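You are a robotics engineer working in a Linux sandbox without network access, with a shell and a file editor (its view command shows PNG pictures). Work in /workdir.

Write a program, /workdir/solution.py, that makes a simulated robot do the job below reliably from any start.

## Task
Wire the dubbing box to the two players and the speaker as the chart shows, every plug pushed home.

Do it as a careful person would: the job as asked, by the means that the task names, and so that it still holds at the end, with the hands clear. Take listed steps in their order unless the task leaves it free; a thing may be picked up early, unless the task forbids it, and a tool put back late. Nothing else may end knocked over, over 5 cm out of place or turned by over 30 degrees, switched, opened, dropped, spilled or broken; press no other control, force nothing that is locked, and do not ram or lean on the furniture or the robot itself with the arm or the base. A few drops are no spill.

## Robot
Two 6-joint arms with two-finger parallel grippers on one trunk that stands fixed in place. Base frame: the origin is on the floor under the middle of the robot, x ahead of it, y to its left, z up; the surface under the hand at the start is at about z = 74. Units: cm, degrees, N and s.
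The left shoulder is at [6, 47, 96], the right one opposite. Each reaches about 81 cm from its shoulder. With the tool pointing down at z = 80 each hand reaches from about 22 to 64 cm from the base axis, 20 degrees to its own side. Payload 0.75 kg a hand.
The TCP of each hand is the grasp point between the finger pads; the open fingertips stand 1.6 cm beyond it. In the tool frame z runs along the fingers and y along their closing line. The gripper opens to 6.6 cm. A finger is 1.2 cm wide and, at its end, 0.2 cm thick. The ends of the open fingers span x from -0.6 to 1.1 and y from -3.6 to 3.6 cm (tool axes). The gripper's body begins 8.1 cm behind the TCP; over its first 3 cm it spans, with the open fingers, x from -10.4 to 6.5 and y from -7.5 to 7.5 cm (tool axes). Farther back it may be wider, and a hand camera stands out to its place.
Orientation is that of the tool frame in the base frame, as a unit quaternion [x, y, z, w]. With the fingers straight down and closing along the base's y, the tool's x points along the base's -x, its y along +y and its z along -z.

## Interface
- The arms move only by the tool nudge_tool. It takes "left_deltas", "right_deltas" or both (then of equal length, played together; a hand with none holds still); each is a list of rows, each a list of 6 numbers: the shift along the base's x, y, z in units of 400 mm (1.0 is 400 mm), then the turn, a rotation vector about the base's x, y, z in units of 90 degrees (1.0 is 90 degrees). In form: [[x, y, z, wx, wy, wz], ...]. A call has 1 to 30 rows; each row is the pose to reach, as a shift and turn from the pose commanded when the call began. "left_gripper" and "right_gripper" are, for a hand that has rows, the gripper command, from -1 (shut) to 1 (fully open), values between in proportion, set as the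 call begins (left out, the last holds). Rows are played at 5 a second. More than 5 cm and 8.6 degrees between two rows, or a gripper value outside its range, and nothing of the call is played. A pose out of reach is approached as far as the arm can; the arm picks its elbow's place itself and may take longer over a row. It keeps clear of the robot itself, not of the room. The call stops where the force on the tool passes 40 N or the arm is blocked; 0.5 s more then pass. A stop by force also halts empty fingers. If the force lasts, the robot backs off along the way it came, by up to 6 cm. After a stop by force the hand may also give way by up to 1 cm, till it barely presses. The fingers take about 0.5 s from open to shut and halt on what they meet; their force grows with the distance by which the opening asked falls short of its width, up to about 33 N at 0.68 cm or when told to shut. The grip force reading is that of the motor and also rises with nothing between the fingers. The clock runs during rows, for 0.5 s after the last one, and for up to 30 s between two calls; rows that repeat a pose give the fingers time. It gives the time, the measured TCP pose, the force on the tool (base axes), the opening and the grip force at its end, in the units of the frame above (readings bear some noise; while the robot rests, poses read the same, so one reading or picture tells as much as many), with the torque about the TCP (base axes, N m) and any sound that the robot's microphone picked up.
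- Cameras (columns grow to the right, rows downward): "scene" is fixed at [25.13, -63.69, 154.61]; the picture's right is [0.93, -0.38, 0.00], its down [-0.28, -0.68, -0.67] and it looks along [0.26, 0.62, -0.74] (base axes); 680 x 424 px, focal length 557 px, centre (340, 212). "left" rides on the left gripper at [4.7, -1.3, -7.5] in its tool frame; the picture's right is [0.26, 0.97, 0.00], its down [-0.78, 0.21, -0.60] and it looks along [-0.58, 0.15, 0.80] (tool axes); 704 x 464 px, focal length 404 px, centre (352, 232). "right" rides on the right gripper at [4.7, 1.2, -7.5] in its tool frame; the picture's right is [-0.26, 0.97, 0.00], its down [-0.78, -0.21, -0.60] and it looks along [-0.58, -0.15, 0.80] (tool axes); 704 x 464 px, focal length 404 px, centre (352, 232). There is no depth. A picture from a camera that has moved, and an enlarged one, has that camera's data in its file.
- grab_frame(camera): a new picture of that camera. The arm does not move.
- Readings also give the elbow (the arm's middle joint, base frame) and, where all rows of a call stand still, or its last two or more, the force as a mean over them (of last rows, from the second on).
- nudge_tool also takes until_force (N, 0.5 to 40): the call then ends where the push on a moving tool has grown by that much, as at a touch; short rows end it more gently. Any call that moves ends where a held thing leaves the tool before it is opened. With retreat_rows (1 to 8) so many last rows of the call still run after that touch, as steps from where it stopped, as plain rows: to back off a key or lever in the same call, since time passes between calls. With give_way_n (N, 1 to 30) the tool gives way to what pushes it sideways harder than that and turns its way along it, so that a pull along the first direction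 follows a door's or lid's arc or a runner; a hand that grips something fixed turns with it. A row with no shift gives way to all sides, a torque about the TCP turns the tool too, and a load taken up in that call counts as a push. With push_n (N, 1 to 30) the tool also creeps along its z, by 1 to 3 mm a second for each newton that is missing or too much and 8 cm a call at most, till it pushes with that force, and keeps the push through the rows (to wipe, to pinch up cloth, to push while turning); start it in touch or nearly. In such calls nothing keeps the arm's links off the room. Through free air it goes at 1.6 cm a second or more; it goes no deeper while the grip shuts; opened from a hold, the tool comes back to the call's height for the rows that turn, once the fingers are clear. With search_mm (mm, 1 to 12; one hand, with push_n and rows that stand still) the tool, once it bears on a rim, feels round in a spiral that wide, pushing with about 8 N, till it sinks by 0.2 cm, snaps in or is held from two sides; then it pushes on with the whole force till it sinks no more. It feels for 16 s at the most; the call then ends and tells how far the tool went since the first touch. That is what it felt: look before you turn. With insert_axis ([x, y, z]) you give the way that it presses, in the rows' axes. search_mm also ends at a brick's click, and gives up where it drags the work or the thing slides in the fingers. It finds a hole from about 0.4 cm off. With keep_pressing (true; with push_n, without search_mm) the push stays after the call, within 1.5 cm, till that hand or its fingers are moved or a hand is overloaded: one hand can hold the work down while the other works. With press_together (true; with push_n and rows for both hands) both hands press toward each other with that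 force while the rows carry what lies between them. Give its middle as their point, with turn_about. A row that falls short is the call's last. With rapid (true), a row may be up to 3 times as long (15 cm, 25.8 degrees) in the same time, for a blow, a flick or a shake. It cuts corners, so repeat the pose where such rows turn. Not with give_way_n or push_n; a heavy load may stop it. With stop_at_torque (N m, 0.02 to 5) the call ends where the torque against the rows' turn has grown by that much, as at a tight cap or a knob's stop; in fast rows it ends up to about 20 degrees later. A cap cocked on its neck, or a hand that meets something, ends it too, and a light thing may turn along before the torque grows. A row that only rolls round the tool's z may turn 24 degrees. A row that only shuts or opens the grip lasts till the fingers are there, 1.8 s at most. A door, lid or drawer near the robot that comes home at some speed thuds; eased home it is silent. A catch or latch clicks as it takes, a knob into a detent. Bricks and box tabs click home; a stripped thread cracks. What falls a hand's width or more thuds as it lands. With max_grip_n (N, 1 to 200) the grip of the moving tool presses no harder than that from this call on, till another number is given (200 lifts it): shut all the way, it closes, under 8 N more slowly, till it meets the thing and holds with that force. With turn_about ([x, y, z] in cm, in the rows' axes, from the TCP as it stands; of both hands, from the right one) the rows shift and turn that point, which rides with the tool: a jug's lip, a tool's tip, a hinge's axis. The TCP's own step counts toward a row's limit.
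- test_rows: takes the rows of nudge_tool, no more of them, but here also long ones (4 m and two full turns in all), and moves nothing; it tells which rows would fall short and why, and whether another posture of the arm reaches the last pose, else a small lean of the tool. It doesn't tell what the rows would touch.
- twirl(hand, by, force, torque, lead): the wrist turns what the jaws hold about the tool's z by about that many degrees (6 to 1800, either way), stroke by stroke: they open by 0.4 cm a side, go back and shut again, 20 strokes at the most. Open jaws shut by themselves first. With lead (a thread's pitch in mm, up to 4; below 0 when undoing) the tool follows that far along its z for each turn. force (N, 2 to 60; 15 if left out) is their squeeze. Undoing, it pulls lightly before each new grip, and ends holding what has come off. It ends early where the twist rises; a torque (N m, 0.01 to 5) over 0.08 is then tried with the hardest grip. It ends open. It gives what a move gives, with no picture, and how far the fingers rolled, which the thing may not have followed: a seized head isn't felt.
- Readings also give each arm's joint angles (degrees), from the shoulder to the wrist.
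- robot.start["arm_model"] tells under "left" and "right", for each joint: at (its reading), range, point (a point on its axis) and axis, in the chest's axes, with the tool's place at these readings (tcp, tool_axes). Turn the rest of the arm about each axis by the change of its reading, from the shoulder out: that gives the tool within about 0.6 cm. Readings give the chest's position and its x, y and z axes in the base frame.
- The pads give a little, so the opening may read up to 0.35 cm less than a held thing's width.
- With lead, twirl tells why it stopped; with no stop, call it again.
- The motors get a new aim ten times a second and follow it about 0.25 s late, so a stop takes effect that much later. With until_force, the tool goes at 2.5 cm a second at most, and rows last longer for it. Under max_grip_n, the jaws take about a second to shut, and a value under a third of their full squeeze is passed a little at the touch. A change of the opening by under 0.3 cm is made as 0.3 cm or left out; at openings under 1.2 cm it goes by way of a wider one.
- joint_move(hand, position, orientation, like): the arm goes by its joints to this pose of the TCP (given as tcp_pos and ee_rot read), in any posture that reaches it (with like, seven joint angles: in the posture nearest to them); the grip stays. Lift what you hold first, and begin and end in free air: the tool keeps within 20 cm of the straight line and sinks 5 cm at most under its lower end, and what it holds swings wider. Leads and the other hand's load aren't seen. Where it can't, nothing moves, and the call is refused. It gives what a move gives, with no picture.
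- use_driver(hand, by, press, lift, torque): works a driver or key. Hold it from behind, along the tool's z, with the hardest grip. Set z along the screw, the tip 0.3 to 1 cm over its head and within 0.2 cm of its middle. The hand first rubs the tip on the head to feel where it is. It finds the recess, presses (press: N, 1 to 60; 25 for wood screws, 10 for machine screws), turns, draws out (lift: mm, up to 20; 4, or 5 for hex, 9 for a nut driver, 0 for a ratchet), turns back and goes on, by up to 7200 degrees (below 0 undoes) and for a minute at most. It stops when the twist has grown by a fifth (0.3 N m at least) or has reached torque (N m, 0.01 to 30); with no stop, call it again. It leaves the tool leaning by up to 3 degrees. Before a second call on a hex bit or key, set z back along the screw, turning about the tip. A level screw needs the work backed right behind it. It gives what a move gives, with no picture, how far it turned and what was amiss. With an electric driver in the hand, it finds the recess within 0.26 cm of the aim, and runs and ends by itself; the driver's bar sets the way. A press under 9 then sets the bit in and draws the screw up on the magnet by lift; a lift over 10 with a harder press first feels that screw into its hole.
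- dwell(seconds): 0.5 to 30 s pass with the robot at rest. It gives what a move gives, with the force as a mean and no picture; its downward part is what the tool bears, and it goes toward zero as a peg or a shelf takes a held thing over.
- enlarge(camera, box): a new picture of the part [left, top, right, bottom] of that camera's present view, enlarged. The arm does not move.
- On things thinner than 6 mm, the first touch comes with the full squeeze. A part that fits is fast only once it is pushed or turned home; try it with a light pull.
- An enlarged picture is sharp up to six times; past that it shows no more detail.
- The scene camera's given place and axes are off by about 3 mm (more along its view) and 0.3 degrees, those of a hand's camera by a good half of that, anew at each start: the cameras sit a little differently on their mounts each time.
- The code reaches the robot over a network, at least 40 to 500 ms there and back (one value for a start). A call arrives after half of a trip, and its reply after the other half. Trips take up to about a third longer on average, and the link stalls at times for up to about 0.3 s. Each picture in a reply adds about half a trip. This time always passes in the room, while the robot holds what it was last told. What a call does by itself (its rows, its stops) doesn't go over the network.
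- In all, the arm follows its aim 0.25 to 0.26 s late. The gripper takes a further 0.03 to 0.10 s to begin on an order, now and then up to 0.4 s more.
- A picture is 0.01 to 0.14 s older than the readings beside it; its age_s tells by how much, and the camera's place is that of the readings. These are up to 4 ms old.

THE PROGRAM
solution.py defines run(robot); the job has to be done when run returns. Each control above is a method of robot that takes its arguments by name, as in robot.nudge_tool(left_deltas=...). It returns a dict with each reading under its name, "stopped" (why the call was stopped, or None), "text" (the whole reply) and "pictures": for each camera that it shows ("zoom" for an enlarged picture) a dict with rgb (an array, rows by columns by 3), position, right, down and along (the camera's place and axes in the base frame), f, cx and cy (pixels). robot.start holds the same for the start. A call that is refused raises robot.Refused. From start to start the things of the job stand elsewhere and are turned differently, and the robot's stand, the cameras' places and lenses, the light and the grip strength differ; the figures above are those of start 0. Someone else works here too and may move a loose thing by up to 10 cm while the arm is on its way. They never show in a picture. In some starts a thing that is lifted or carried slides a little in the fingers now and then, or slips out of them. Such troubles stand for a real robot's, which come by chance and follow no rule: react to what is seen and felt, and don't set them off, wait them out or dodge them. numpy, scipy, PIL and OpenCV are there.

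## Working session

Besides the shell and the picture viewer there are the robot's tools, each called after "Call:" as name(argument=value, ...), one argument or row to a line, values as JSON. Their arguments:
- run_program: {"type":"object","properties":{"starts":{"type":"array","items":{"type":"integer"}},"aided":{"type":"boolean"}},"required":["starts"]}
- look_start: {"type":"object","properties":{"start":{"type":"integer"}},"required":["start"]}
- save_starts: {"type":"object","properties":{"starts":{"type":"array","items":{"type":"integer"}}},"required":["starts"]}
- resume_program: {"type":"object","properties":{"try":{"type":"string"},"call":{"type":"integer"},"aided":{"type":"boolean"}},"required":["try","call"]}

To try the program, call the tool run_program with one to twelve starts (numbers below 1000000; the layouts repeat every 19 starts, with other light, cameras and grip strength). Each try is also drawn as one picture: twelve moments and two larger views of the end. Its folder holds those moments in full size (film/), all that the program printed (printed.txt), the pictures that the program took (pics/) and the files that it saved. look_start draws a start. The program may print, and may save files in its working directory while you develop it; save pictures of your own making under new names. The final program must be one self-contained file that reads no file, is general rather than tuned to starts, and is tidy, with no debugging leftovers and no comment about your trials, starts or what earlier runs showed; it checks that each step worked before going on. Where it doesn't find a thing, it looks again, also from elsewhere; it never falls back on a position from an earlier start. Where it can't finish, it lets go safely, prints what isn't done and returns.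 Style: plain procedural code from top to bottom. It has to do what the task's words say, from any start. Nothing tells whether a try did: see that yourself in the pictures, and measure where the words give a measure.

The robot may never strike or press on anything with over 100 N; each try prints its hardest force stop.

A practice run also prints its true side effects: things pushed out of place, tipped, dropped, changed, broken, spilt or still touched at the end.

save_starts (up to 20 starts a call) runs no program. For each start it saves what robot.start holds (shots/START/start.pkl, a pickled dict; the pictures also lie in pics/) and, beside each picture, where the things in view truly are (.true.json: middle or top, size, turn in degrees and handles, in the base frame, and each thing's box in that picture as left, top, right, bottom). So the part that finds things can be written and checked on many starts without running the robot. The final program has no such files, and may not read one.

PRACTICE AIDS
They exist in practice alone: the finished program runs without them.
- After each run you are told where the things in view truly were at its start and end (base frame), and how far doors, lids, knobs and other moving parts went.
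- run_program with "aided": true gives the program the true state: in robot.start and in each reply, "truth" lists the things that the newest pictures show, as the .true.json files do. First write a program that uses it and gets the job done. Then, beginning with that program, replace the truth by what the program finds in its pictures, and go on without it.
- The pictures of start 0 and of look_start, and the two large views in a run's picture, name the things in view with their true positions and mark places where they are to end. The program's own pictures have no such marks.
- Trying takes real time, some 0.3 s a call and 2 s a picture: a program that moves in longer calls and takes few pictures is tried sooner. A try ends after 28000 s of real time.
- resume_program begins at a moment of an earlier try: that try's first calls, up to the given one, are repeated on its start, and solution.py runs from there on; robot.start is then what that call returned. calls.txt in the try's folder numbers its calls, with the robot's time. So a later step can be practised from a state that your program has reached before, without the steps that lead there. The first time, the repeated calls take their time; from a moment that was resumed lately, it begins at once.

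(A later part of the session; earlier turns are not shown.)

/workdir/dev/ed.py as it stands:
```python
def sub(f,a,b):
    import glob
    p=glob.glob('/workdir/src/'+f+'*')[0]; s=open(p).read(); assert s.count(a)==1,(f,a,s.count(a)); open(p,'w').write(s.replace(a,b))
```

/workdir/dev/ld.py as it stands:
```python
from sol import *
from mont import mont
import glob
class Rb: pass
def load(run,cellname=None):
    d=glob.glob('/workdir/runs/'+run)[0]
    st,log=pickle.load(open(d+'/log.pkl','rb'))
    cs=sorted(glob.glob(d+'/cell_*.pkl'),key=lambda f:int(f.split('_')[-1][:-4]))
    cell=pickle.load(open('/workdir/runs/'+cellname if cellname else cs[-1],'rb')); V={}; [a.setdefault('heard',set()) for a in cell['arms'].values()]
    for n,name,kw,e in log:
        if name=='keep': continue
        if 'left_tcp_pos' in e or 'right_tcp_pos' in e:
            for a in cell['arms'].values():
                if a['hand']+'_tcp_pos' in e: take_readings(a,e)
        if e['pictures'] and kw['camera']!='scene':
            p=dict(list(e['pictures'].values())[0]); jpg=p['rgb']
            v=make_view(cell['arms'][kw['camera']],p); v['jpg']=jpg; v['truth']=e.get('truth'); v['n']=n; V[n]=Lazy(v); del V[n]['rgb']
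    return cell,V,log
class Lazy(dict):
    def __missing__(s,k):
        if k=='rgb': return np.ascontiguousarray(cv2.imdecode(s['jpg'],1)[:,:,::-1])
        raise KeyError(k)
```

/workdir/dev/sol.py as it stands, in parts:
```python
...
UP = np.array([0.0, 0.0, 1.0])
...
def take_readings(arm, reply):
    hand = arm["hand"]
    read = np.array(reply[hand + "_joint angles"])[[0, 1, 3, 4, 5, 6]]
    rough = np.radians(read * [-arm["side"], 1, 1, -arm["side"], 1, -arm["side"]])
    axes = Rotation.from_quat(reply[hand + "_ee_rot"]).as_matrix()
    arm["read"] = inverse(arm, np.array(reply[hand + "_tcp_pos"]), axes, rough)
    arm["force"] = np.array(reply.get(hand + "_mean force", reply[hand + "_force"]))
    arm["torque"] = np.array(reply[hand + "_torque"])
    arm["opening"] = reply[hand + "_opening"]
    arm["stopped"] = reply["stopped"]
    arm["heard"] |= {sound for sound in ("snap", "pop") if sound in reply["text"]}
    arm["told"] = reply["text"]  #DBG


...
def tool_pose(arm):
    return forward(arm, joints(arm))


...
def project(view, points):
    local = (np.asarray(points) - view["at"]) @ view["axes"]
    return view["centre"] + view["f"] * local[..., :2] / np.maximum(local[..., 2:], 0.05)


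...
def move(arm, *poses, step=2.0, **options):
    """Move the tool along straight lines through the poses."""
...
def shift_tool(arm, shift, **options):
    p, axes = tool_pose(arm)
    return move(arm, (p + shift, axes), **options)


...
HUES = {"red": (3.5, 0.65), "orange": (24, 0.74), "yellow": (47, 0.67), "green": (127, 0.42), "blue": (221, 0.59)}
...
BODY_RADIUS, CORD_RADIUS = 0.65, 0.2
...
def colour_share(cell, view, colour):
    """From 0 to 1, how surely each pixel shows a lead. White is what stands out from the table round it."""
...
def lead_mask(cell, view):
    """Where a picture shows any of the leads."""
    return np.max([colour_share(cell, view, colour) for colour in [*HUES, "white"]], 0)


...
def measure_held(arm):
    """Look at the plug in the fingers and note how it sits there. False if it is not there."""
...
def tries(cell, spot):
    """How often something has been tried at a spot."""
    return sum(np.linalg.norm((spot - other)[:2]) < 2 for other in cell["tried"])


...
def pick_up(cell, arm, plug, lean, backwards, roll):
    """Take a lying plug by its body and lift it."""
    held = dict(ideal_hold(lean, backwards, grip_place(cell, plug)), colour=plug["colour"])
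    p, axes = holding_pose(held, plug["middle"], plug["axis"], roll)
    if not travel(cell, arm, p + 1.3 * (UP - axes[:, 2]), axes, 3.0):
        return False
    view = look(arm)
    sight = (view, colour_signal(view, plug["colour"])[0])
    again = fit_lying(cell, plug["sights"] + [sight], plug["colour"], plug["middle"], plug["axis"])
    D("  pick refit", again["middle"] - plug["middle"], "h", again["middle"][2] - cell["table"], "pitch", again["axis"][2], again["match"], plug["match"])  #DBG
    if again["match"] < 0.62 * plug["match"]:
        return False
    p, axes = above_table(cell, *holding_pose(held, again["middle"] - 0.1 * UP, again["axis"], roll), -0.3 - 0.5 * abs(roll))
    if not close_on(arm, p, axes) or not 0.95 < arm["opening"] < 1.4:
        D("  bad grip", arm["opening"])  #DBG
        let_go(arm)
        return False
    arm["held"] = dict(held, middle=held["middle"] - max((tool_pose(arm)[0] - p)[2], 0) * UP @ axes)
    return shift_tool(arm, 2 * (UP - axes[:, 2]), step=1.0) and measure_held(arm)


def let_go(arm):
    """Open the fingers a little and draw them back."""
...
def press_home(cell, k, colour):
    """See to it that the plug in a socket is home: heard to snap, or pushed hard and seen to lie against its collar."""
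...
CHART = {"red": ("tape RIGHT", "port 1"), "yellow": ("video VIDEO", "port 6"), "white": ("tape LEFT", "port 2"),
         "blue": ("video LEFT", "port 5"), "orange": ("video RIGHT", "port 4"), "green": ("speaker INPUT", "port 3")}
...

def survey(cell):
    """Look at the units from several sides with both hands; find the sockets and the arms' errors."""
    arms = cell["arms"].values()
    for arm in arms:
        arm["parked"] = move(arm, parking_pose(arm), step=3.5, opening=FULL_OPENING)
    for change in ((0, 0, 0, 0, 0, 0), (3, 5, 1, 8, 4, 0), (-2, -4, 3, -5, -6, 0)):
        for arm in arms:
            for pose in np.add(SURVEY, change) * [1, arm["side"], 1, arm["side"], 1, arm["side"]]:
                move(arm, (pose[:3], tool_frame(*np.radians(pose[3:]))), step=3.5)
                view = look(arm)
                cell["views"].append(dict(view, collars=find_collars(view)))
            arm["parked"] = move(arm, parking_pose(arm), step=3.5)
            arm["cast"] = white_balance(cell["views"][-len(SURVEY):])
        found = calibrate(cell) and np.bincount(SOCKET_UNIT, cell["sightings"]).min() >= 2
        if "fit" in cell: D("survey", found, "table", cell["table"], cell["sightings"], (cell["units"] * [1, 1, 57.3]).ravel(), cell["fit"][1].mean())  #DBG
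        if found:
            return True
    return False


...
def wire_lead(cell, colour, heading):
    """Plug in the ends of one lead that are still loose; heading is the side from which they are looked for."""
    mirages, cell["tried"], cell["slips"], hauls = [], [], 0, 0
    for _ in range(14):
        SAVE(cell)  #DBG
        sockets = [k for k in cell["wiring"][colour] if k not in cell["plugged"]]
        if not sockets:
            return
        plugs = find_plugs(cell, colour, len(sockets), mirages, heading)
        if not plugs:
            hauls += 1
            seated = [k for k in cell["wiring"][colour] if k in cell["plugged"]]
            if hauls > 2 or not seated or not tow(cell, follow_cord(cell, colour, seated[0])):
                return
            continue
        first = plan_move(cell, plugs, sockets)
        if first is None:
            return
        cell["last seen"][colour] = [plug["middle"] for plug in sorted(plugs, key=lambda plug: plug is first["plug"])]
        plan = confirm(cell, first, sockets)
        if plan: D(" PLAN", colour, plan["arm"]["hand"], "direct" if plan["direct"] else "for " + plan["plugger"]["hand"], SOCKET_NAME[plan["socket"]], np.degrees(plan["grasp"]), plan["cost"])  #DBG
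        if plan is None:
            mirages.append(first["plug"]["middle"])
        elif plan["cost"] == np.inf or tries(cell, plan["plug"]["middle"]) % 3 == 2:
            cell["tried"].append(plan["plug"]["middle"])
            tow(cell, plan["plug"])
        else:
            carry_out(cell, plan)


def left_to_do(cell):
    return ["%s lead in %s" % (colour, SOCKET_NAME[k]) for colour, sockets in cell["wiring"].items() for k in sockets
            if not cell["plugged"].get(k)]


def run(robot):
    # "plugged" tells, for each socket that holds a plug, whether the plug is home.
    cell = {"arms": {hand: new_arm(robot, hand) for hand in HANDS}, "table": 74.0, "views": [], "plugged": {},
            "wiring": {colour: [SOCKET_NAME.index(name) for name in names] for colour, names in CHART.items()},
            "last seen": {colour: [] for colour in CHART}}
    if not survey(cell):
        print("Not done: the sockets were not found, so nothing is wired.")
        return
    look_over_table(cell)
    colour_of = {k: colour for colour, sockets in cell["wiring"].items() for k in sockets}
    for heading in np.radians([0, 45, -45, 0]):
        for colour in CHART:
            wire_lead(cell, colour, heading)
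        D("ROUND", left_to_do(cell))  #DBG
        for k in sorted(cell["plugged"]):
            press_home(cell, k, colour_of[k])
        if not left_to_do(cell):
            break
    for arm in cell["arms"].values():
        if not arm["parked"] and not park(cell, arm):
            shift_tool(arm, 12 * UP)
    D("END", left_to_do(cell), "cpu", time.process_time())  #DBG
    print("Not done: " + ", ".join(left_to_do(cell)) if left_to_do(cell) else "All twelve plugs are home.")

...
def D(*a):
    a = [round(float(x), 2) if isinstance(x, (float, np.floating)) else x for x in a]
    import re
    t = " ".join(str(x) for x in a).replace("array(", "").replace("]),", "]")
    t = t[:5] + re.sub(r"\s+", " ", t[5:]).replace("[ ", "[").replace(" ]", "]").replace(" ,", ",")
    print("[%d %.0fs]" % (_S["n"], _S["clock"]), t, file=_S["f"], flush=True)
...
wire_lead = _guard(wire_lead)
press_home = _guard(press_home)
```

```bash
cd /workdir && cat src/p4_plugs.py; cat dev/t25.py
```

```text
# ---------------------------------------------------------------- seeing plugs

HUES = {"red": (3.5, 0.65), "orange": (24, 0.74), "yellow": (47, 0.67), "green": (127, 0.42), "blue": (221, 0.59)}
WARMTH = 6.0    # how much the white lead's cream tint counts, beside its brightness, against the grey table

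# A plug along its axis, from its middle (cm): sleeve, body, pin.
SLEEVE_END, BODY_REAR, BODY_FRONT, PIN_TIP = -2.5, -1.5, 1.1, 2.5
BODY_RADIUS, CORD_RADIUS = 0.65, 0.2


def white_balance(views):
    """A camera's colour cast, taken from the grey surfaces that it has seen."""
    pixels = np.concatenate([view["rgb"][:200:4, ::4].reshape(-1, 3) for view in views]).astype(np.float32)
    pixels = pixels[(pixels.min(1) > 40) & (pixels.min(1) > 0.7 * pixels.max(1))]
    return np.median(pixels / pixels.mean(1, keepdims=True), 0)


def colour_signal(view, colour):
    """How much of a lead's colour each pixel holds, and the pixel's brightness."""
    rgb = cv2.GaussianBlur(view["rgb"].astype(np.float32), (0, 0), 0.9) / view["arm"]["cast"]
    grey = rgb.mean(2)
    if colour == "white":
        red, green, blue = np.moveaxis(np.log(rgb + 6), 2, 0)
        pale = np.clip((0.32 - red + blue) / 0.12, 0, 1) * np.clip(2 - np.abs(green - 0.7 * red - 0.3 * blue) / 0.06, 0, 1)
        return grey * pale * np.exp(WARMTH * np.minimum(red - blue, 0.15)), grey
    pure = cv2.cvtColor(np.float32([[[*HUES[colour], 1]]]), cv2.COLOR_HSV2RGB)[0, 0]
    tint = pure / pure.mean() - 1
    amount = rgb @ (tint / (tint @ tint))
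    stray = np.abs(rgb @ (np.cross(tint, unit(np.ones(3))) / (tint @ tint)).astype(np.float32))
    allowed = (0.6 if colour in ("green", "blue") else 0.18) * np.abs(amount) + 2
    return np.maximum(amount, 0) * np.clip(2.5 - 2 * stray / allowed, 0, 1), grey


def table_points(cell, view, pixels, height=0.0):
    """Where the pixels' rays come down to that height above the table."""
    rays = np.concatenate([(pixels - view["centre"]) / view["f"], np.ones(pixels.shape[:-1] + (1,))], -1) @ view["axes"].T
    return view["at"] + rays * (cell["table"] + height - view["at"][2]) / np.minimum(rays[..., 2:], -0.01)


def in_sight(cell, view, points):
    """Which points of the table a picture shows, with no unit, finger or part of the robot's platform in the way."""
    p, axes = view["tool"]
    pixels, rays = project(view, points), points - view["at"]
    upward = rays / np.minimum(rays[..., 2:], -0.01)
    seen = np.all((pixels > -1) & (pixels < view["arm"]["size"]), -1) & (clearance(cell, points) > 0)
    seen &= (points + upward * (PLATFORM_TOP - points[..., 2:]))[..., 0] > PLATFORM_FRONT - 0.5
    for height in (1.5, 3.5, 6, 9):
        seen &= room_from_units(cell, points + height * upward) > 0
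    eye, rays = (view["at"] - p) @ axes, rays @ axes
    for z in np.linspace(-4, 1.8, 14):
        low, high, thickness = (np.interp(z, FINGERS[::-1, 0], sizes) for sizes in FINGERS[::-1, 1:].T)
        x, y, _ = np.moveaxis(eye + rays * (z - eye[2]) / np.maximum(rays[..., 2:], 0.01), -1, 0)
        seen &= outside(low - x, x - high, np.abs(np.abs(y) - (view["opening"] + thickness) / 2) - thickness / 2) > 0.15
    return seen


def colour_share(cell, view, colour):
    """From 0 to 1, how surely each pixel shows a lead. White is what stands out from the table round it."""
    signal, grey = colour_signal(view, colour)
    if colour != "white":
        return np.clip((signal / (grey + 6) - 0.3) / 0.35, 0, 1)
    step = int(np.clip(0.6 * view["f"] / (view["at"][2] - cell["table"]), 8, 24))
    pixels = np.moveaxis(np.mgrid[step // 2:grey.shape[0]:step, step // 2:grey.shape[1]:step][::-1], 0, -1)
    values = sample(signal, pixels)
    bare = in_sight(cell, view, table_points(cell, view, pixels)) & (values > 0.5 * sample(grey, pixels))
    around = np.lib.stride_tricks.sliding_window_view(np.pad(np.where(bare, values, 999), 5, constant_values=999), (11, 11))
    around = np.sort(around.reshape(bare.shape + (-1,)), -1)
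    ground = np.take_along_axis(around, np.sum(around < 999, -1, keepdims=True) // 2, -1)[..., 0]
    return np.clip((signal / (cv2.resize(ground, grey.shape[::-1]) + 2) - 1.15) / 0.2, 0, 1)


def plug_outline(middle, axis, eye):
    """Points on a plug's outline as seen from the eye, with tangents, outward directions and which are in sight."""
    ahead = (eye - middle) @ axis
    near = eye - middle - ahead * axis
    height = max(np.linalg.norm(near), 1.0)
    near = unit(near)
    side = np.cross(axis, near)
    rows = []
    for sign in (1, -1):
        rows += [(s, BODY_RADIUS, sign * np.arccos(BODY_RADIUS / height), 0, 0) for s in np.linspace(-1.3, 0.85, 12)]
        graze = np.arccos(np.clip((0.42 + 0.15 * (ahead - BODY_REAR)) / height, -0.9, 0.9))
        rows += [(s, 0.42 + 0.15 * (s - BODY_REAR), sign * graze, 0.15, 0) for s in np.linspace(-2.42, -1.7, 5)]
        rows += [(BODY_FRONT, 0.6, sign * (a if ahead < BODY_FRONT else np.pi - a), 0, 1)
                 for a in np.linspace(0.1, 1.1, 6)]
        rows += [(-1.46, 0.62, sign * (a if ahead > BODY_REAR else np.pi - a), 0, -1) for a in (0.9, 1.05, 1.2)]
    s, radius, angle, slope, end = np.array(rows).T[..., None]
    spoke = np.cos(angle) * near + np.sin(angle) * side
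    tangents = np.where(end == 0, axis + slope * spoke, np.cross(axis, spoke))
    hidden = (slope > 0) & (s > BODY_REAR - 0.1 - 0.5 * abs(ahead - BODY_REAR) / height)
    return middle + s * axis + radius * spoke, tangents, np.where(end == 0, spoke, end * axis), ~hidden[:, 0]


def outline_edges(view, signal, colour, middle, axis, reach):
    """Search up to reach cm across the expected outline for the plug's true edge."""
    points, tangents, outward, usable = plug_outline(middle, axis, view["at"])
    pixels = project(view, points)
    normals = unit((project(view, points + 0.01 * tangents) - pixels) @ [[0, 1], [-1, 0]] + 1e-12)
    normals *= np.sign(np.sum(normals * (project(view, points + 0.01 * outward) - pixels), 1, keepdims=True) + 1e-12)
    scale = view["f"] / max((middle - view["at"]) @ view["axes"][:, 2], 1.0)
    half = max(1.5, 0.035 * scale)
    steps = np.arange(-np.ceil(2 * reach * scale) - 2, np.ceil(2 * reach * scale) + 3) / 2
    inside, outside = (sample(signal, pixels[:, None] + (steps + d)[:, None] * normals[:, None]) for d in (-half, half))
    fall = (inside - outside) / (np.percentile(inside, 80, axis=1, keepdims=True) + 6)
    strength = fall if colour == "white" else fall * np.clip(1.4 - outside / (inside + 1e-3), 0, 1)
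    best = np.argmax(strength * (1 - 0.3 * (steps / steps[-1]) ** 2), 1)
    peak = fall[np.arange(len(best)), best]
    weight = np.maximum(fall - 0.5 * peak[:, None], 0) * (np.abs(steps - steps[best, None]) < 2 * half) + 1e-9
    found = pixels + (weight @ steps / weight.sum(1))[:, None] * normals
    usable &= np.all((pixels > 4) & (pixels < np.array(signal.shape[::-1]) - 5), 1)
    if colour == "white" and view.get("light collar"):
        usable &= (points - middle) @ axis < BODY_FRONT - 0.7
    if view["opening"] < 1.7:
        x, y, z = ((points - view["tool"][0]) @ view["tool"][1]).T
        covered = (x < 1.0) & ((x > -0.55) | (y * view["arm"]["eye"][1] > 0))
        usable &= ~(covered & (np.abs(y) > view["opening"] / 2 - 0.15) & (z < 3.5))
    return found, normals, usable, peak > (0.12 if colour == "white" else 0.2), scale


def fit_plug(sights, colour, middle, axis, prior, reaches=(0.3, 0.2, 0.12, 0.08)):
    """Fit a plug's pose to its outline in (view, signal) pairs; prior(middle, axis) gives further misfits."""
    for reach in reaches:
        edges = [outline_edges(view, signal, colour, middle, axis, reach) for view, signal in sights]
        across = np.linalg.svd(axis[None])[2][1:]

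        def misfit(x):
            moved, turned = middle + x[:3], unit(axis + x[3:] @ across)
            parts = []
            for (view, _), (found, normals, usable, strong, scale) in zip(sights, edges):
                off = np.sum((project(view, plug_outline(moved, turned, view["at"])[0]) - found) * normals, 1)
                parts.append(off[usable & strong] / (0.5 + 0.012 * scale))
            return np.concatenate(parts), np.asarray(prior(moved, turned), float)

        x = np.zeros(5)
        off, belief = misfit(x)
        start = np.r_[off, belief]
        slopes = np.array([np.concatenate(misfit(1e-4 * e)) - start for e in np.eye(5)]).T / 1e-4
        for width in (8, 4, 2.5, 2, 2):
            now = start + slopes @ x
            weight = np.r_[1 / (1 + (now[:len(off)] / width) ** 2) ** 2, np.ones(len(belief))]
            firmness = (slopes.T * weight) @ slopes + np.diag([4, 4, 4, 10, 10])
            x = -np.linalg.solve(firmness, (slopes.T * weight) @ start)
        off = misfit(x)[0]
        middle, axis = middle + x[:3], unit(axis + x[3:] @ across)
    in_sight = sum(e[2].sum() for e in edges)
    return {"colour": colour, "middle": middle, "axis": axis, "sights": sights,
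            "match": np.sum(np.abs(off) < 2.2) / max(in_sight, 25)}


def best_fit(sights, colour, prior, guesses):
    """Fit a plug from one guessed (middle, axis) after another till it fits well."""
    best = {"match": -1}
    for middle, axis in guesses:
        if best["match"] < 0.9:
            plug = fit_plug(sights, colour, middle, axis, prior, (0.4, 0.3, 0.2, 0.12, 0.08, 0.06))
            best = plug if plug["match"] > best["match"] + 0.02 else best
    return best


def plug_likeness(view, share, middles, axes):
    """Up to 1, how much the lead's colour lies in the shape of a plug, for each of these poses."""
    sight = unit(view["at"] - middles)
    side = unit(np.cross(axes, sight))
    slant = np.abs(np.sum(axes * sight, -1))
    rim = BODY_RADIUS * slant / np.sqrt(1.01 - slant**2)
    marks = [(s, t, 0, 1.0) for s in (-1.25, -0.55, 0.15, 0.85) for t in (-0.45, 0, 0.45)]
    marks += [(-1.9, 0, 0, 1.5), (-2.35, 0, 0, 1.5), (-2.9, 0, 0, 1.5)]
    marks += [(s, t, 0, -0.8) for s in (-1.25, -0.55, 0.15, 0.85) for t in (-0.9, 0.9)]
    marks += [(1.35, t, 1, -1.5) for t in (-0.4, 0.4)] + [(-1.95, t, -0.6, -1.5) for t in (-0.58, 0.58)]
    marks += [(1.35, 0, 1, -0.7), (2.9, 0, 0, -1.0)]
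    s, t, extra, weight = np.array(marks).T
    points = middles[:, None] + (s + extra * rim[:, None])[..., None] * axes[:, None] + t[:, None] * side[:, None]
    return (sample(share - 0.5, project(view, points)) + 0.5) @ weight / weight[weight > 0].sum()


def reversed_plug(middle, axis):
    """The pose of a plug that has its body in the same place but points the other way."""
    return middle + (BODY_FRONT + BODY_REAR) * axis, -axis


def fit_lying(cell, sights, colour, middle, axis):
    """Fit a plug that lies flat on the table or, where that fits badly, one that is propped up."""
    height = cell["table"] + BODY_RADIUS
    flat = fit_plug(sights, colour, middle, axis, lambda m, a: [(m[2] - height) / 0.2, a[2] / 0.06])
    if flat["match"] > 0.85:
        return flat
    propped = fit_plug(sights, colour, flat["middle"], flat["axis"], lambda m, a: [m[2] - height - 0.5, a[2] / 0.3])
    return propped if propped["match"] > flat["match"] + 0.1 and propped["middle"][2] > height else flat


def find_lying(cell, view, colour):
    """The plugs of one colour that lie on the table, or hang low over it, in a picture; the surest first."""
    share, sights = colour_share(cell, view, colour), [(view, colour_signal(view, colour)[0])]
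    thick = cv2.distanceTransform(cv2.medianBlur((share > 0.5).astype(np.uint8), 3), cv2.DIST_L2, 5)
    rows, columns = np.nonzero((thick > 2) & (thick >= cv2.dilate(thick, np.ones((5, 5)))))
    spots = table_points(cell, view, np.stack([columns, rows], 1), BODY_RADIUS)
    radius = thick[rows, columns] * ((spots - view["at"]) @ view["axes"][:, 2]) / view["f"]
    likely = (radius > 0.34) & (radius < 1.4) & (unit(spots - view["at"])[:, 2] < -0.55) & in_sight(cell, view, spots)
    grid = np.meshgrid(np.radians(np.arange(0, 360, 10)), np.linspace(-1, 1.25, 10), [-0.25, 0, 0.25])
    headings, along, aside = (g.ravel() for g in grid)
    shifts = (about(2, headings) @ np.stack([along, aside, 0 * along], 1)[..., None])[..., 0]
    tried, guesses = [], []
    for spot in spots[likely][np.argsort(np.abs(radius[likely] - BODY_RADIUS))]:
        if len(tried) < 60 and all(np.linalg.norm(spot - other) > 0.7 for other in tried):
            tried.append(spot)
            for lift in (0, 1.5, 3):
                middles = spot + lift * (view["at"] - spot) / (view["at"] - spot)[2] + shifts
                scores = plug_likeness(view, share, middles, level(headings)) - 0.025 * lift
                best = np.argmax(scores)
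                guesses.append((scores[best], spot + shifts[best], middles[best], level(headings[best])))
    plugs, tried = [], []
    for score, spot, middle, axis in sorted(guesses, key=lambda guess: -guess[0]):
        if score > 0.45 and len(tried) < 8 and all(np.linalg.norm(spot - other) > 1.1 for other in tried):
            tried.append(spot)
            fits = [fit_lying(cell, sights, colour, *pose) for pose in ((middle, axis), reversed_plug(middle, axis))]
            for fit in fits:
                fit["sureness"] = (fit["match"] + plug_likeness(view, share, fit["middle"][None], fit["axis"][None])[0]) / 2
            plug = max(fits, key=lambda fit: fit["sureness"])
            if plug["sureness"] > 0.6 and all(np.linalg.norm(plug["middle"] - p["middle"]) > 1.1 for p in plugs):
                plugs.append(plug)
    return sorted(plugs, key=lambda plug: -plug["sureness"])


def lead_mask(cell, view):
    """Where a picture shows any of the leads."""
    return np.max([colour_share(cell, view, colour) for colour in [*HUES, "white"]], 0)


def clutter(view, mask, spot, axis, near):
    """How much of the places where the fingertips would come down beside a spot is taken by leads."""
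    along, aside = np.meshgrid(np.linspace(-0.5, 0.5, 7), np.outer([1, -1], near + np.linspace(0, 0.5, 4)))
    points = spot + along[..., None] * axis + aside[..., None] * unit(np.cross(axis, view["at"] - spot))
    return sample(mask, project(view, points)).mean()


def trace_cord(cell, view, colour, start, heading):
    """Points along a cord, a centimetre apart, from a start on it as far as the picture shows it."""
    share = cv2.GaussianBlur(colour_share(cell, view, colour), (0, 0), 1.5)
    kinks, bends = (g.ravel() for g in np.meshgrid(np.linspace(-0.45, 0.45, 19), np.linspace(-0.35, 0.35, 11)))
    turns = kinks[:, None] + bends[:, None] * np.arange(14) / 4
    points = [table_points(cell, view, project(view, start), CORD_RADIUS + 0.1)]
    while len(points) < 45:
        arcs = points[-1] + np.cumsum(level(heading + turns), 1) / 4
        scores = sample(share, project(view, arcs)).mean(1) - 0.3 * np.abs(kinks) - 0.3 * np.abs(bends)
        best = np.argmax(scores)
        if scores[best] < 0.25:
            break
        points.append(arcs[best, 3])
        heading += turns[best, 3]
    return np.array(points)


def seated_middle(cell, k):
    return cell["sockets"][k] - BODY_FRONT * socket_axes(cell, k)[:, 0]


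def find_standing(cell, view, k, colour):
    """The plug that stands in a socket, with the gap between its body and the collar."""
    view["light collar"] = SOCKET_SHADE[k] > 0      # a white plug's front doesn't show against it
    signal, grey = colour_signal(view, colour)
    axes, home = socket_axes(cell, k), seated_middle(cell, k)

    def prior(middle, axis):
        return np.r_[(middle - home)[2] / 0.25, axis @ axes[:, 1:] / [0.15, 0.06]]

    plug = best_fit([(view, signal)], colour, prior, [(home + axes @ [into, aside, 0], axes[:, 0])
                                                      for aside in (0, 0.5, -0.5) for into in (0, -0.6, 0.6, -1.2, 1.3)])
    gaps = np.arange(-0.3, 1.5, 0.025)
    eye = (view["at"] - plug["middle"]) @ axes
    angles = np.arctan2(eye[2], eye[1]) + np.linspace(-1.4, 1.4, 41)
    spokes = np.stack([np.cos(angles), np.sin(angles)], 1) @ axes[:, 1:].T
    centres = plug["middle"] + (BODY_FRONT + gaps)[:, None, None] * plug["axis"]
    inner, outer = (sample(grey, project(view, centres + (COLLAR_RADIUS + d) * spokes)) for d in (-0.06, 0.06))
    rim = np.tanh(SOCKET_SHADE[k] * np.log((inner + 8) / (outer + 8)) / 0.35).mean(1)
    deeper = 0.1 * (view["light collar"] and colour != "white")     # a light collar's rim reads so much deeper than its face
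    return dict(plug, gap=gaps[np.argmax(ndimage.gaussian_filter1d(rim, 1.5))] - deeper, rim=rim.max())


def measure_held(arm):
    """Look at the plug in the fingers and note how it sits there. False if it is not there."""
    held = arm["held"]
    p, axes = tool_pose(arm)
    view = look_enlarged(arm, p + axes @ held["middle"], 1.7)
    p, axes = view["tool"]
    sights = [(view, colour_signal(view, held["colour"])[0])]

    def prior(middle, axis):
        axis = axis @ axes * np.sign(axis @ axes @ held["axis"])
        return np.r_[((middle - p) @ axes - held["middle"] * [1, 0, 1]) / [0.6, 0.2, 0.4],
                     (axis - held["axis"] * [1, 0, 1]) / [0.25, 0.02, 0.25]]

    guesses = [(p + axes @ (held["middle"] + slide * held["axis"]), axes @ about(1, tilt) @ held["axis"])
               for slide in (0, 0.6, -0.6) for tilt in (0, 0.25, -0.25)]
    best = best_fit(sights, held["colour"], prior, guesses + [reversed_plug(*guesses[0])])
    if best["match"] > 0.5:
        arm["held"] = dict(held, middle=(best["middle"] - p) @ axes, axis=best["axis"] @ axes)
    D("  held", arm["held"]["middle"], "lean", np.degrees(lean_of(arm["held"])), "skew", arm["held"]["axis"][1], "match", best["match"], "open", arm["opening"])  #DBG
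    return best["match"] > 0.6
import sys,re; sys.path.insert(0,'/workdir/dev')
from ld import *
def stray(cell,view,colour):
    p,axes=view['tool']; tip=p+axes@[0.7,0,1.8]; scale=view['f']/((tip-view['at'])@view['axes'][:,2])
    near=np.linalg.norm(np.moveaxis(np.indices(view['rgb'].shape[:2])[::-1],0,-1)-project(view,tip),axis=-1)<1.5*scale
    r={c:cv2.distanceTransform(cv2.medianBlur((colour_share(cell,view,c)>.5).astype(np.uint8),5),cv2.DIST_L2,5)[near].max()/scale for c in CHART if c!=colour}
    c=max(r,key=r.get); return c,r[c]
out=[];tot=0
for run in sys.argv[1:]:
    cell,V,log=load(run); first=False
    for l in open(f'/workdir/runs/{run}/dbg.txt'):
        m=re.search(r'PLAN (\w+)',l)
        if m: col=m[1]; first=True
        m=re.search(r'^\[(\d+) \S+ +held',l)
        if m and first and int(m[1])<1300:
            v=V[int(m[1])]; v=dict(v,rgb=v['rgb']); c,r=stray(cell,v,col); tot+=1; first=False
            if r>0.08: out.append((r,'%s:%s %s %.2f h%.1f'%(run[9:],m[1],c,r,v['tool'][0][2]-cell['table']),cv2.resize(v['rgb'][60:460,150:550],(200,200),interpolation=cv2.INTER_AREA)))
    del V,log
out.sort(key=lambda o:-o[0]); print(tot,len(out),[round(float(o[0]),2) for o in out]); pickle.dump(out,open('/workdir/dev/stray.pkl','wb'))
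im=np.zeros((800,1400,3),np.uint8)
for i,(r,t,a) in enumerate(out[:28]):
    cv2.putText(a,t,(2,12),0,.4,(255,255,0)); im[200*(i//7):200*(i//7+1),200*(i%7):200*(i%7+1)]=a
cv2.imwrite('/workdir/view/m.png',im[:,:,::-1])
```

```bash
cd /workdir && cat src/p3_room.py src/p5_a_planning.py src/dbg.py; cat dev/e7.py
```

```text
# ---------------------------------------------------------------- finding room to move

# The hand's outline: parts made of rectangular sections (z, least x, most x, half width) in the tool frame.
FINGERS = np.array([[1.6, -0.3, 0.8, 0.25], [0, -0.9, 1.4, 1.1], [-3, -2.1, 2.5, 2.4], [-5.3, -2.8, 3.1, 2.9]])
HAND_PARTS = [[[-7.3, -2.5, 3.2, 7.6], [-9.8, -2.5, 3.2, 7.6]],
              [[-6.6, 4.0, 5.6, 2.6], [-9.0, 4.0, 6.5, 2.6]],
              [[-9.2, -10.4, -10.0, 2.3], [-10.7, -11.1, -6.4, 2.3], [-11.6, -11.5, 2.5, 2.5], [-13.4, -8.0, 3.0, 3.0]],
              [[-15.0, -3.8, 3.8, 3.8], [-23.0, -3.8, 3.8, 3.8]]]
PLATFORM_FRONT, PLATFORM_TOP = 17.3, 83.6           # the slab on which the arms stand
GRIP_POINT = np.array([0.25, 0.0, 1.1])             # where a plug's axis passes between the fingertips
CRUISE_HEIGHT = 8.0


def hand_points(opening):
    points = []
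    for part in [FINGERS + [0, 0, 0, opening / 2]] + HAND_PARTS:
        for first, last in zip(part, part[1:]):
            for z, low, high, half in np.linspace(first, last, 4):
                for y in np.linspace(-half, half, int(half) + 2):
                    points += [(low, y, z), (high, y, z)]
                points += [((low + high) / 2, half, z), ((low + high) / 2, -half, z)]
    return np.array(points)


def outside(*gaps):
    """Distance from a block, given the distances from its faces; negative inside it."""
    gaps = np.array(np.broadcast_arrays(*gaps))
    return np.linalg.norm(np.maximum(gaps, 0), axis=0) + np.minimum(gaps.max(0), 0)


def room_from_robot(arm, points):
    out = np.linalg.norm(points[..., :2] - arm["shoulder"][:2], axis=-1)
    above = points[..., 2] - PLATFORM_TOP
    return np.min([outside(points[..., 0] - PLATFORM_FRONT, above), outside(out - 11, above - 4),
                   outside(out - 8.5, above - 35)], 0)


def room_from_units(cell, points):
    """Distance of points from the units and from the plugs that sit in them."""
    gaps = []
    for owner, (x, y, heading) in enumerate(cell["units"]):
        into, along, up = np.moveaxis((points - [x, y, cell["table"]]) @ about(2, heading), -1, 0)
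        beside = np.maximum(along - UNIT_LEFT[owner], UNIT_RIGHT[owner] - along)
        gaps.append(outside(-into, beside, up - UNIT_HEIGHT[owner]))
        for k in cell["plugged"]:
            if SOCKET_UNIT[k] == owner:
                gaps.append(outside(-into - 3.5, np.hypot(along - SOCKET_PLACE[k], up - SOCKET_HEIGHT) - 0.55))
    return np.min(gaps, 0)


def room(cell, arm, postures, points):
    """The least distance of these points of the tool from anything solid, for each posture."""
    true, read = (p[..., None, :] + points @ np.swapaxes(axes, -1, -2)
                  for p, axes in (forward(arm, postures), forward(arm, postures - arm["error"][:6])))
    return np.min([room_from_units(cell, true), room_from_robot(arm, true), room_from_robot(arm, read)], (0, -1))


def awkwardness(cell, arm, p, axes, points=None, margin=0.4):
    """What speaks against a tool pose: a stretched arm, a straight wrist, little room. Infinite if it can't be had."""
    q = inverse(arm, p, axes)
    if np.any(q < JOINT_LOW) or np.any(q > JOINT_HIGH):
        return np.inf
    cost = np.sum(np.maximum(1 - np.minimum(q - JOINT_LOW, JOINT_HIGH - q) / np.radians([15, 5, 18, 15, 16, 15]), 0) ** 2)
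    if points is None:
        return 2 * cost
    spare = room(cell, arm, q, points) - margin
    return 2 * cost + 2 * max(1 - spare / 0.8, 0) ** 2 if spare > 0 else np.inf


def place_tcp(arm, postures, places):
    """Change the postures' three big joints so that the TCP comes to these places."""
    q = np.array(postures, float)
    for _ in range(8):
        p = forward(arm, q[:, None] + 1e-4 * np.eye(4, 6, -1))[0]
        slopes = (p[:, 1:] - p[:, :1]) / 1e-4
        step = np.linalg.solve(slopes @ slopes.transpose(0, 2, 1) + 4 * np.eye(3), slopes @ (places - p[:, 0])[..., None])
        q[:, :3] += np.clip(step[..., 0], -0.3, 0.3)
        q[:, 2] = np.maximum(q[:, 2], JOINT_LOW[2] - 0.1)
    return q


def raised(arm, q, place):
    """The posture with the TCP at another place. The tool keeps its axes if the arm reaches so, else the wrist yields."""
    upright = np.clip(q + wrap(inverse(arm, place, forward(arm, q)[1]) - q), JOINT_LOW + 0.1, JOINT_HIGH - 0.1)
    if upright[2] > JOINT_LOW[2] + 0.2:
        return place_tcp(arm, [upright], place)[0]
    swing, _, _, twist, most, spin = upright
    postures = place_tcp(arm, [[swing, 0, np.pi / 2 - bend / 3, twist, bend, spin] for bend in np.linspace(most, 0.5, 6)], place)
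    return next((posture for posture in postures if posture[2] > JOINT_LOW[2] + 0.15), postures[-1])


def route(arm, stops, step):
    """Postures from stop to stop: the TCP goes straight and the wrist's joints turn evenly."""
    path = [stops[0]]
    for first, last in zip(stops, stops[1:]):
        ends = forward(arm, np.array([first, last]))[0]
        count = int(np.ceil(max(np.linalg.norm(ends[1] - ends[0]) / step, np.abs(last - first).max() / 0.125) - 0.02))
        if count:
            path += list(place_tcp(arm, np.linspace(first, last, count + 1), np.linspace(*ends, count + 1))[1:])
    return np.array(path + [stops[-1]] * (len(path) == 1))


def travel(cell, arm, p, axes, opening):
    """Bring the tool to a pose by a way that keeps clear of everything, with the other arm out of the way."""
    for other in cell["arms"].values():
        if other is not arm and not other["parked"] and not park(cell, other):
            return False
    arm["parked"] = False
    return go_round(cell, arm, p, axes, opening)


def go_round(cell, arm, p, axes, opening, tops=None, **options):
    """Go up, across and down to a pose; tops are the least high places at which the way across begins and ends."""
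    ends = np.array([joints(arm), inverse(arm, p, axes)])
    places = forward(arm, ends)[0]
    points = hand_points(max(arm["opening"], opening or 0))
    if arm["held"]:
        points = np.vstack([points, arm["held"]["middle"] + PIN_TIP * arm["held"]["axis"]])
    at_ends = np.minimum(room(cell, arm, ends, points), 2.0) - 0.2
    cruise = cell["table"] + CRUISE_HEIGHT * (np.linalg.norm((places[1] - places[0])[:2]) > 7)
    ways = []
    for lift, back in sorted(product((0, 4, 8, 13, 20), (0, 3, 7, 12)), key=lambda way: 1.3 * way[0] + way[1]):
        via = np.array(places if tops is None else tops)
        via[:, 2] = np.maximum(via[:, 2], cruise + lift)
        via[:, 0] += np.clip(middle_line(cell) - via[:, 0], -back, back)
        stops = [ends[0], raised(arm, ends[0], via[0]), raised(arm, ends[1], via[1]), ends[1]]
        path = route(arm, stops, 2.5 if arm["held"] else 3.8)
        gone = np.linalg.norm(forward(arm, path)[0][:, None] - places, axis=-1)
        wanted = np.minimum((at_ends + 0.15 * gone).min(1), 2.0)
        ways.append((np.min(room(cell, arm, path, points) - wanted), path))
        if ways[-1][0] > 0:
            break
    spare, path = max(ways, key=lambda way: way[0])
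    if len(ways) > 1: D("   way", len(ways), lift, back, spare)  #DBG
    if spare < -1.5 or not follow(arm, path, opening=opening, **options):
        return False
    if np.linalg.norm(tool_pose(arm)[0] - p) > 2:
        D("   off", tool_pose(arm)[0] - p)  #DBG
        move(arm, (p, axes))
    return np.linalg.norm(tool_pose(arm)[0] - p) < 2.5


def park(cell, arm):
    arm["parked"] = go_round(cell, arm, *parking_pose(arm), None)
    return arm["parked"]


def parking_pose(arm):
    return arm["shoulder"] + [22, -7 * arm["side"], 6], tool_frame(0, 0)


def middle_line(cell):
    """The x half way between the robot's platform and the units."""
    return (PLATFORM_FRONT + cell["units"][2, 0]) / 2


def vantage(cell, arm, spot, distance, heading, lean, opening):
    """The tool pose, as near as may be to the one described, from which the spot shows between the fingers."""
    points, sight = hand_points(opening), unit([0.6, 0, 2.0] - arm["eye"])
    changes = np.array(list(product((0, 25, -25, 50, -50, 90, -90, 135, -135, 180), (0, 12, -12, 24, -24, 36, 48),
                                    (0, 15, -15, 30, -30), (0, 3, 7))))
    costs = np.abs(changes) @ [1 / 40, 1 / 20, 1 / 15, 1 / 5]
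    for k in np.argsort(costs, kind="stable"):
        axes = tool_frame(*np.radians(changes[k, :3]) + [heading, lean, 0])
        eye = spot - (distance + changes[k, 3]) * axes @ sight
        p = eye - axes @ arm["eye"]
        if (axes @ sight)[2] < -0.6 and awkwardness(cell, arm, p, axes, points, 1.0) < 3:
            line = np.linspace(spot, eye, 12)[2:]
            if min(room_from_robot(arm, line).min(), room_from_units(cell, line).min()) > 0.3:
                return costs[k], p, axes
    return np.inf, None, None


# ---------------------------------------------------------------- planning grasps

PLUGGING_LEANS = np.radians([25, 31, 37, 20])       # between the fingers and the normal to a plug that can be pushed in
OTHER_LEANS = np.radians([12, 0, -12, -25])
PICK_OPENING = 2.3
CORD_LENGTH = {"red": 27, "yellow": 28, "white": 44, "blue": 46, "orange": 65, "green": 74}


def lean_of(held):
    return np.arctan2(held["axis"][2], -held["axis"][0])


def ideal_hold(lean, backwards=False, along=-0.3):
    """A plug's pose in the tool frame when it is taken with this lean, so far along its body."""
    axis = np.array([-np.cos(lean), 0, np.sin(lean)]) * (-1 if backwards else 1)
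    return {"middle": GRIP_POINT - along * axis, "axis": axis}


def holding_pose(held, middle, axis, roll):
    """The tool pose that gives a held plug this middle and axis, with the hand rolled about the plug."""
    in_tool = unit([0, 1, 0] - held["axis"][1] * held["axis"]) * -np.sign(held["axis"][0])
    in_room = turn_matrix(roll * axis) @ unit(np.cross(UP, axis))
    axes = np.stack([axis, in_room, np.cross(axis, in_room)], 1) @ [held["axis"], in_tool, np.cross(held["axis"], in_tool)]
    return middle - axes @ held["middle"], axes


def above_table(cell, p, axes, gap):
    """The tool pose, raised if need be till the open fingertips are that far above the table."""
    lowest = (p + hand_points(PICK_OPENING)[:8] @ axes.T)[:, 2].min()
    return p + max(cell["table"] + gap - lowest, 0) * UP, axes


def best_roll(cell, arm, held, middle, axis, rolls, price):
    """The cost and the roll of the best way to hold a plug at a pose; price is the cost of a radian's roll, squared."""
    points, best = hand_points(PICK_OPENING), (np.inf, 0.0)
    for roll in sorted(np.radians(rolls), key=abs):
        if price * roll**2 < best[0]:
            p, axes = holding_pose(held, middle, axis, roll)
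            cost = price * roll**2 + 0.5 * awkwardness(cell, arm, p - 2 * axis + 2 * UP, axes)
            if cost < best[0]:
                best = min(best, (cost + awkwardness(cell, arm, p, axes, points), roll))
    return best


def picking(cell, arm, held, plug, steepest=14):
    return best_roll(cell, arm, held, plug["middle"], plug["axis"], range(-steepest, steepest + 1, 7), 40)


def plugging(cell, arm, held, k, short=0.0):
    """Cost and roll for a plug that is so far short of home. One that is held near its front only goes part of the way."""
    into, short = socket_axes(cell, k)[:, 0], short + max((GRIP_POINT - held["middle"]) @ held["axis"] + 0.35, 0)
    return best_roll(cell, arm, held, seated_middle(cell, k) - short * into, into, range(-45, 46, 5), 3)


def tries(cell, spot):
    """How often something has been tried at a spot."""
    return sum(np.linalg.norm((spot - other)[:2]) < 2 for other in cell["tried"])


def plan_move(cell, plugs, sockets, takers=HANDS):
    """Choose the plug to take next, the arm and grasp for it, and its socket.

    Where the arm that can reach a socket can't take the plug as it lies, the plug is first laid down elsewhere."""
    arms = cell["arms"].values()
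    goals = [{"cost": plugging(cell, arm, ideal_hold(lean), k)[0] + 3 * abs(lean - PLUGGING_LEANS[0]),
              "plugger": arm, "lean": lean, "socket": k} for arm, lean, k in product(arms, PLUGGING_LEANS, sockets)]
    goals = [goal for goal in goals if goal["cost"] < min(g["cost"] for g in goals if g["socket"] == goal["socket"]) + 3]
    plans = []
    for plug in plugs if goals else []:
        def far(goal):
            return 0.02 * np.linalg.norm(plug["middle"] - cell["sockets"][goal["socket"]])

        options = []
        for goal in goals:
            cost, roll = picking(cell, goal["plugger"], ideal_hold(goal["lean"]), plug)
            cost += 0.5 * goal["plugger"]["parked"] if goal["plugger"]["hand"] in takers else np.inf
            options.append(dict(goal, cost=goal["cost"] + far(goal) + cost, arm=goal["plugger"], direct=True,
                                grasp=(goal["lean"], False, roll)))
        if min(option["cost"] for option in options) == np.inf:
            goal = min(goals, key=lambda goal: goal["cost"] + 4 * far(goal))
            for hand, lean, backwards in product(takers, np.r_[PLUGGING_LEANS, OTHER_LEANS], (False, True)):
                arm = cell["arms"][hand]
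                cost, roll = picking(cell, arm, ideal_hold(lean, backwards), plug, 28)
                options.append(dict(goal, cost=cost + abs(lean - 0.4) + 2 * backwards + 3 + 9 * (arm is goal["plugger"]),
                                    arm=arm, direct=False, grasp=(lean, backwards, roll)))
        plan = dict(min(options, key=lambda option: option["cost"]), plug=plug)
        plan["cost"] += 10 * (1 - plug["sureness"]) + 8 * tries(cell, plug["middle"])
        plans.append(plan)
    return min(plans, key=lambda plan: plan["cost"], default=None)


def slack(cell, colour, spot):
    """How much of a lead's cord is left over when it runs straight from its plugged end to a spot."""
    ends = [seated_middle(cell, k) + SLEEVE_END * socket_axes(cell, k)[:, 0]
            for k in cell["wiring"][colour] if k in cell["plugged"]]
    return min([CORD_LENGTH[colour] - np.linalg.norm(spot - end) for end in ends], default=np.inf)


def plan_laying(cell, arm, plan):
    """The tool pose that lays the held plug down at a free place, for the plugging arm to take it from there."""
    colour, origin = plan["plug"]["colour"], plan["plug"]["middle"]
    others = [spot for spots in cell["last seen"].values() for spot in spots]
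    options = []
    for x, y, heading in product(middle_line(cell) + np.arange(-9, 10, 3), range(-30, 31, 4), np.radians(range(-90, 91, 30))):
        spot = np.array([x, y, cell["table"] + BODY_RADIUS])
        trailing = unit(spot - origin + 6 * plan["plug"]["axis"])
        cost = 0.02 * np.linalg.norm(spot - origin) + 0.05 * np.linalg.norm(spot - cell["sockets"][plan["socket"]])
        cost += 0.25 * max(18 - clearance(cell, spot), 0) + 0.8 * (1 - trailing @ level(heading))
        cost += 0.7 * max(8 - slack(cell, colour, spot + SLEEVE_END * level(heading)), 0)
        options.append((cost + sum(0.6 * max(8 - np.linalg.norm(spot - other), 0) for other in others), spot, heading))
    best = (np.inf, None)
    for cost, spot, heading in sorted(options, key=lambda option: option[0]):
        if cost > best[0] - 0.3:
            break
        laying, roll = best_roll(cell, arm, arm["held"], spot, level(heading), range(-36, 37, 12), 3)
        cost += laying
        for swing, weight in ((0, 0.6), (0.6, 0.25), (-0.6, 0.25)):
            if cost < best[0]:
                taking = picking(cell, plan["plugger"], ideal_hold(plan["lean"]), {"middle": spot, "axis": level(heading + swing)})
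                cost += weight * (min(taking[0], 6) if swing else taking[0])
        if cost < best[0]:
            best = (cost, holding_pose(arm["held"], spot, level(heading), roll))
            chosen = (*spot[:2], np.degrees(heading), np.degrees(roll))  #DBG
    if best[1] is not None: D("  lay at", np.array(chosen), "cost", best[0])  #DBG
    return best[1]

import pickle, time, traceback
np.set_printoptions(precision=2, suppress=True, linewidth=220)
_S = {"n": 0, "log": [], "f": None, "truth": None, "clock": 0}
def D(*a):
    a = [round(float(x), 2) if isinstance(x, (float, np.floating)) else x for x in a]
    import re
    t = " ".join(str(x) for x in a).replace("array(", "").replace("]),", "]")
    t = t[:5] + re.sub(r"\s+", " ", t[5:]).replace("[ ", "[").replace(" ]", "]").replace(" ,", ",")
    print("[%d %.0fs]" % (_S["n"], _S["clock"]), t, file=_S["f"], flush=True)
class _Proxy:
    def __init__(s, robot): s._r = robot; s.start = robot.start; s.Refused = robot.Refused
    def __getattr__(s, name):
        def call(**kw):
            r = getattr(s._r, name)(**kw)
            _S["n"] += 1; _S["truth"] = r.get("truth"); _S["clock"] = r.get("clock", _S["clock"])
            e = {k: v for k, v in r.items() if k != "pictures"}
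            e["pictures"] = {c: dict(p, rgb=cv2.imencode(".jpg", np.ascontiguousarray(p["rgb"][:, :, ::-1]), [1, 96, cv2.IMWRITE_JPEG_SAMPLING_FACTOR, cv2.IMWRITE_JPEG_SAMPLING_FACTOR_444])[1]) for c, p in r["pictures"].items()}
            _S["log"].append((_S["n"], name, kw, e))
            return r
        return call
def KEEP(name, value): _S["log"].append((_S["n"], "keep", name, pickle.loads(pickle.dumps(value))))
def logged(fn):
    def wrapped(robot):
        _S["f"] = open("dbg.txt", "w"); _S["truth"] = robot.start.get("truth")
        try: fn(_Proxy(robot))
        except Exception:
            D(traceback.format_exc()); raise
        finally: pickle.dump((robot.start, _S["log"]), open("log.pkl", "wb"))
    return wrapped
def SAVE(cell, name=None):
    robots = [a.pop("robot") for a in cell["arms"].values()]
    for v in cell["views"]: v.pop("rgb", None)
    pickle.dump(cell, open("cell_%s.pkl" % (name or _S["n"]), "wb"))
    for a, r in zip(cell["arms"].values(), robots): a["robot"] = r
def LOAD(robot, path):
    cell = pickle.load(open("/workdir/runs/" + path, "rb")); r = robot.dwell(seconds=0.5)
    for a in cell["arms"].values(): a["robot"] = robot; a["heard"] = set(); take_readings(a, r); a.setdefault("aim", a["read"])
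    return cell
def TRUE(colour): return [t["centre"] for t in (_S["truth"] or []) if t["name"] == colour + " plug"] or ""
def START(): 
    import os; return int(os.getcwd().split("start")[-1].split("_")[0])

def _guard(fn):
    def g(cell, *a):
        try: return fn(cell, *a)
        except Exception:
            print(traceback.format_exc(), file=_S["f"], flush=True)
            for arm in cell["arms"].values():
                if arm["held"]: let_go(arm)
    return g
wire_lead = _guard(wire_lead)
press_home = _guard(press_home)

def run(robot):
    cell = {"arms": {hand: new_arm(robot, hand) for hand in HANDS}, "table": 74.0, "views": [], "plugged": {}}
    survey(cell)
    arm = cell["arms"]["left"]; k = 0
    held = ideal_hold(np.radians(50), False, 2.5); into = socket_axes(cell, k)[:, 0]
    p, axes = holding_pose(held, cell["sockets"][k] - (PIN_TIP + 2) * into, into, 0.0)
    D(np.degrees(inverse(arm, p, axes)), travel(cell, arm, p, axes, 0), cell["units"][0])
    for i in range(30):
        shift_tool(arm, 0.4 * into, load=lead_for(arm, GRIP_POINT, min(2 * i, 18) * into))
        D(i, tool_pose(arm)[0] - p, arm["force"])
    shift_tool(arm, -5 * into + 3 * UP)
    v = look(arm)
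    park(cell, arm)
    cell["views"] = []
    survey(cell)
    D(cell["units"][0])
```

```bash
cd /workdir && PYTHONPATH=dev python3 - <<'EOF'
from ed import *
sub('p1', '''    arm["stopped"] = reply["stopped"]
''', '''    arm["stopped"], arm["clock"] = reply["stopped"], reply["clock"]
''')
sub('p4', '''def lead_mask(cell, view):
    """Where a picture shows any of the leads."""
    return np.max([colour_share(cell, view, colour) for colour in [*HUES, "white"]], 0)
''', '''def lead_mask(cell, view):
    """Where a picture shows any of the leads."""
    return np.max([colour_share(cell, view, colour) for colour in COLOURS], 0)
''')
sub('p4', '''WARMTH = 6.0 ''', '''COLOURS = [*HUES, "white"]
WARMTH = 6.0 ''')
sub('p4', '''def plug_outline(middle, axis, eye):''', '''def half_widths(share):
    """How many pixels deep each pixel lies within a patch of colour."""
    return cv2.distanceTransform(cv2.medianBlur((share > 0.5).astype(np.uint8), 3), cv2.DIST_L2, 5)


def plug_outline(middle, axis, eye):''')
sub('p4', '''    thick = cv2.distanceTransform(cv2.medianBlur((share > 0.5).astype(np.uint8), 3), cv2.DIST_L2, 5)
''', '''    thick = half_widths(share)
''')
sub('p4', '''    """Look at the plug in the fingers and note how it sits there. False if it is not there."""''',
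 '''    """Look at the plug in the fingers and note how it sits there. Returns the picture, or None if the plug is not there."""''')
sub('p4', '''    return best["match"] > 0.6
''', '''    return view if best["match"] > 0.6 else None


def caught_cord(cell, view, colour):
    """Whether the cord of another lead hangs at the fingertips; there it shows thicker than it would on the table."""
    p, axes = view["tool"]
    tips = p + axes @ [0.7, 0, 1.8]
    scale = view["f"] / ((tips - view["at"]) @ view["axes"][:, 2])
    near = np.linalg.norm(np.dstack(np.indices(view["rgb"].shape[:2])[::-1]) - project(view, tips), axis=2) < 1.5 * scale
    D("  stray", np.array([half_widths(colour_share(cell, view, other))[near].max() / scale for other in COLOURS if other != colour]))  #DBG
    return any(half_widths(colour_share(cell, view, other))[near].max() > 0.88 * CORD_RADIUS * scale
               for other in COLOURS if other != colour)
''')
sub('p5_c', '''    return shift_tool(arm, 2 * (UP - axes[:, 2]), step=1.0) and measure_held(arm)
''', '''    return lift_clear(cell, arm, plug)


def lift_clear(cell, arm, plug):
    """Lift the plug just taken. If another cord comes up with it, put it back and have it towed out from there."""
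    p, axes = tool_pose(arm)
    for lift in (2 * (UP - axes[:, 2]), 4 * UP):
        view = shift_tool(arm, lift, step=1.0) and measure_held(arm)
        if not view or tries(cell, plug["middle"]) > 2 or not caught_cord(cell, view, plug["colour"]):
            return bool(view)
    D("  CAUGHT")  #DBG
    move(arm, (p + 0.3 * UP, axes), step=1.0, load=np.zeros(6))
    let_go(arm)
    cell["tried"] += [plug["middle"]] * (tries(cell, plug["middle"]) == 0)
    return False
''')
sub('p7', '''

def survey(cell):''', '''
TIME_LIMIT = 3000       # s; after this nothing new is begun


def time_is_up(cell):
    return any(arm["clock"] > TIME_LIMIT for arm in cell["arms"].values())


def survey(cell):''')
sub('p7', '''        if not sockets:
            return
        plugs''', '''        if not sockets or time_is_up(cell):
            return
        plugs''')
sub('p7', '''    for heading in np.radians([0, 45, -45, 0]):
        for colour in CHART:
            wire_lead(cell, colour, heading)
        D("ROUND", left_to_do(cell))  #DBG
        for k in sorted(cell["plugged"]):
            press_home(cell, k, colour_of[k])
        if not left_to_do(cell):
            break
    for arm in cell["arms"].values():
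''', '''    for heading in np.radians([0, 45, -45] * 2):
        for colour in CHART:
            if not any("pop" in arm["heard"] for arm in arms):      # a plug that pops out is seen to first
                wire_lead(cell, colour, heading)
        D("ROUND", left_to_do(cell))  #DBG
        for arm in arms:
            arm["heard"].clear()
        for k in sorted(cell["plugged"]):
            press_home(cell, k, colour_of[k])
        if time_is_up(cell) or not left_to_do(cell) and not any("pop" in arm["heard"] for arm in arms):
            break
    for arm in arms:
''')
sub('p7', '''    colour_of = {k: colour''', '''    arms = cell["arms"].values()
    colour_of = {k: colour''')
EOF
grep -h -i "pop\|snap\|thud\|click" runs/022*/dbg.txt | sed 's/^[^!]*!!//' | sed 's/\[[-0-9. ]*\]$//' | sed 's/[0-9.]\+/N/g' | sort | uniq -c | sort -rn | head -20
```

```text
     63  right ['heard: snap'] 
     19  left ['heard: thud', 'stopped in row N (left hand): the held thing left the tool; the commanded pose is now the measured one'] 
     18  left ['heard: snap'] 
     13  right ['heard: thud', 'stopped in row N (right hand): the held thing left the tool; the commanded pose is now the measured one'] 
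      1  right ['heard: thud, thud', 'stopped in row N (right hand): the held thing left the tool; the commanded pose is now the measured one'] 
      1  right ['heard: snap', 'stopped in row N (right hand): the force on the tool passed its limit at N N (the readings are from after the stop); the commanded pose is now the measured one'] 
      1  right ['heard: snap', 'stopped in row N (right hand): the arm was blocked; the commanded pose is now the measured one'] 
      1  right ['heard: pop'] 
      1  left ['heard: thud, thud'] 
```

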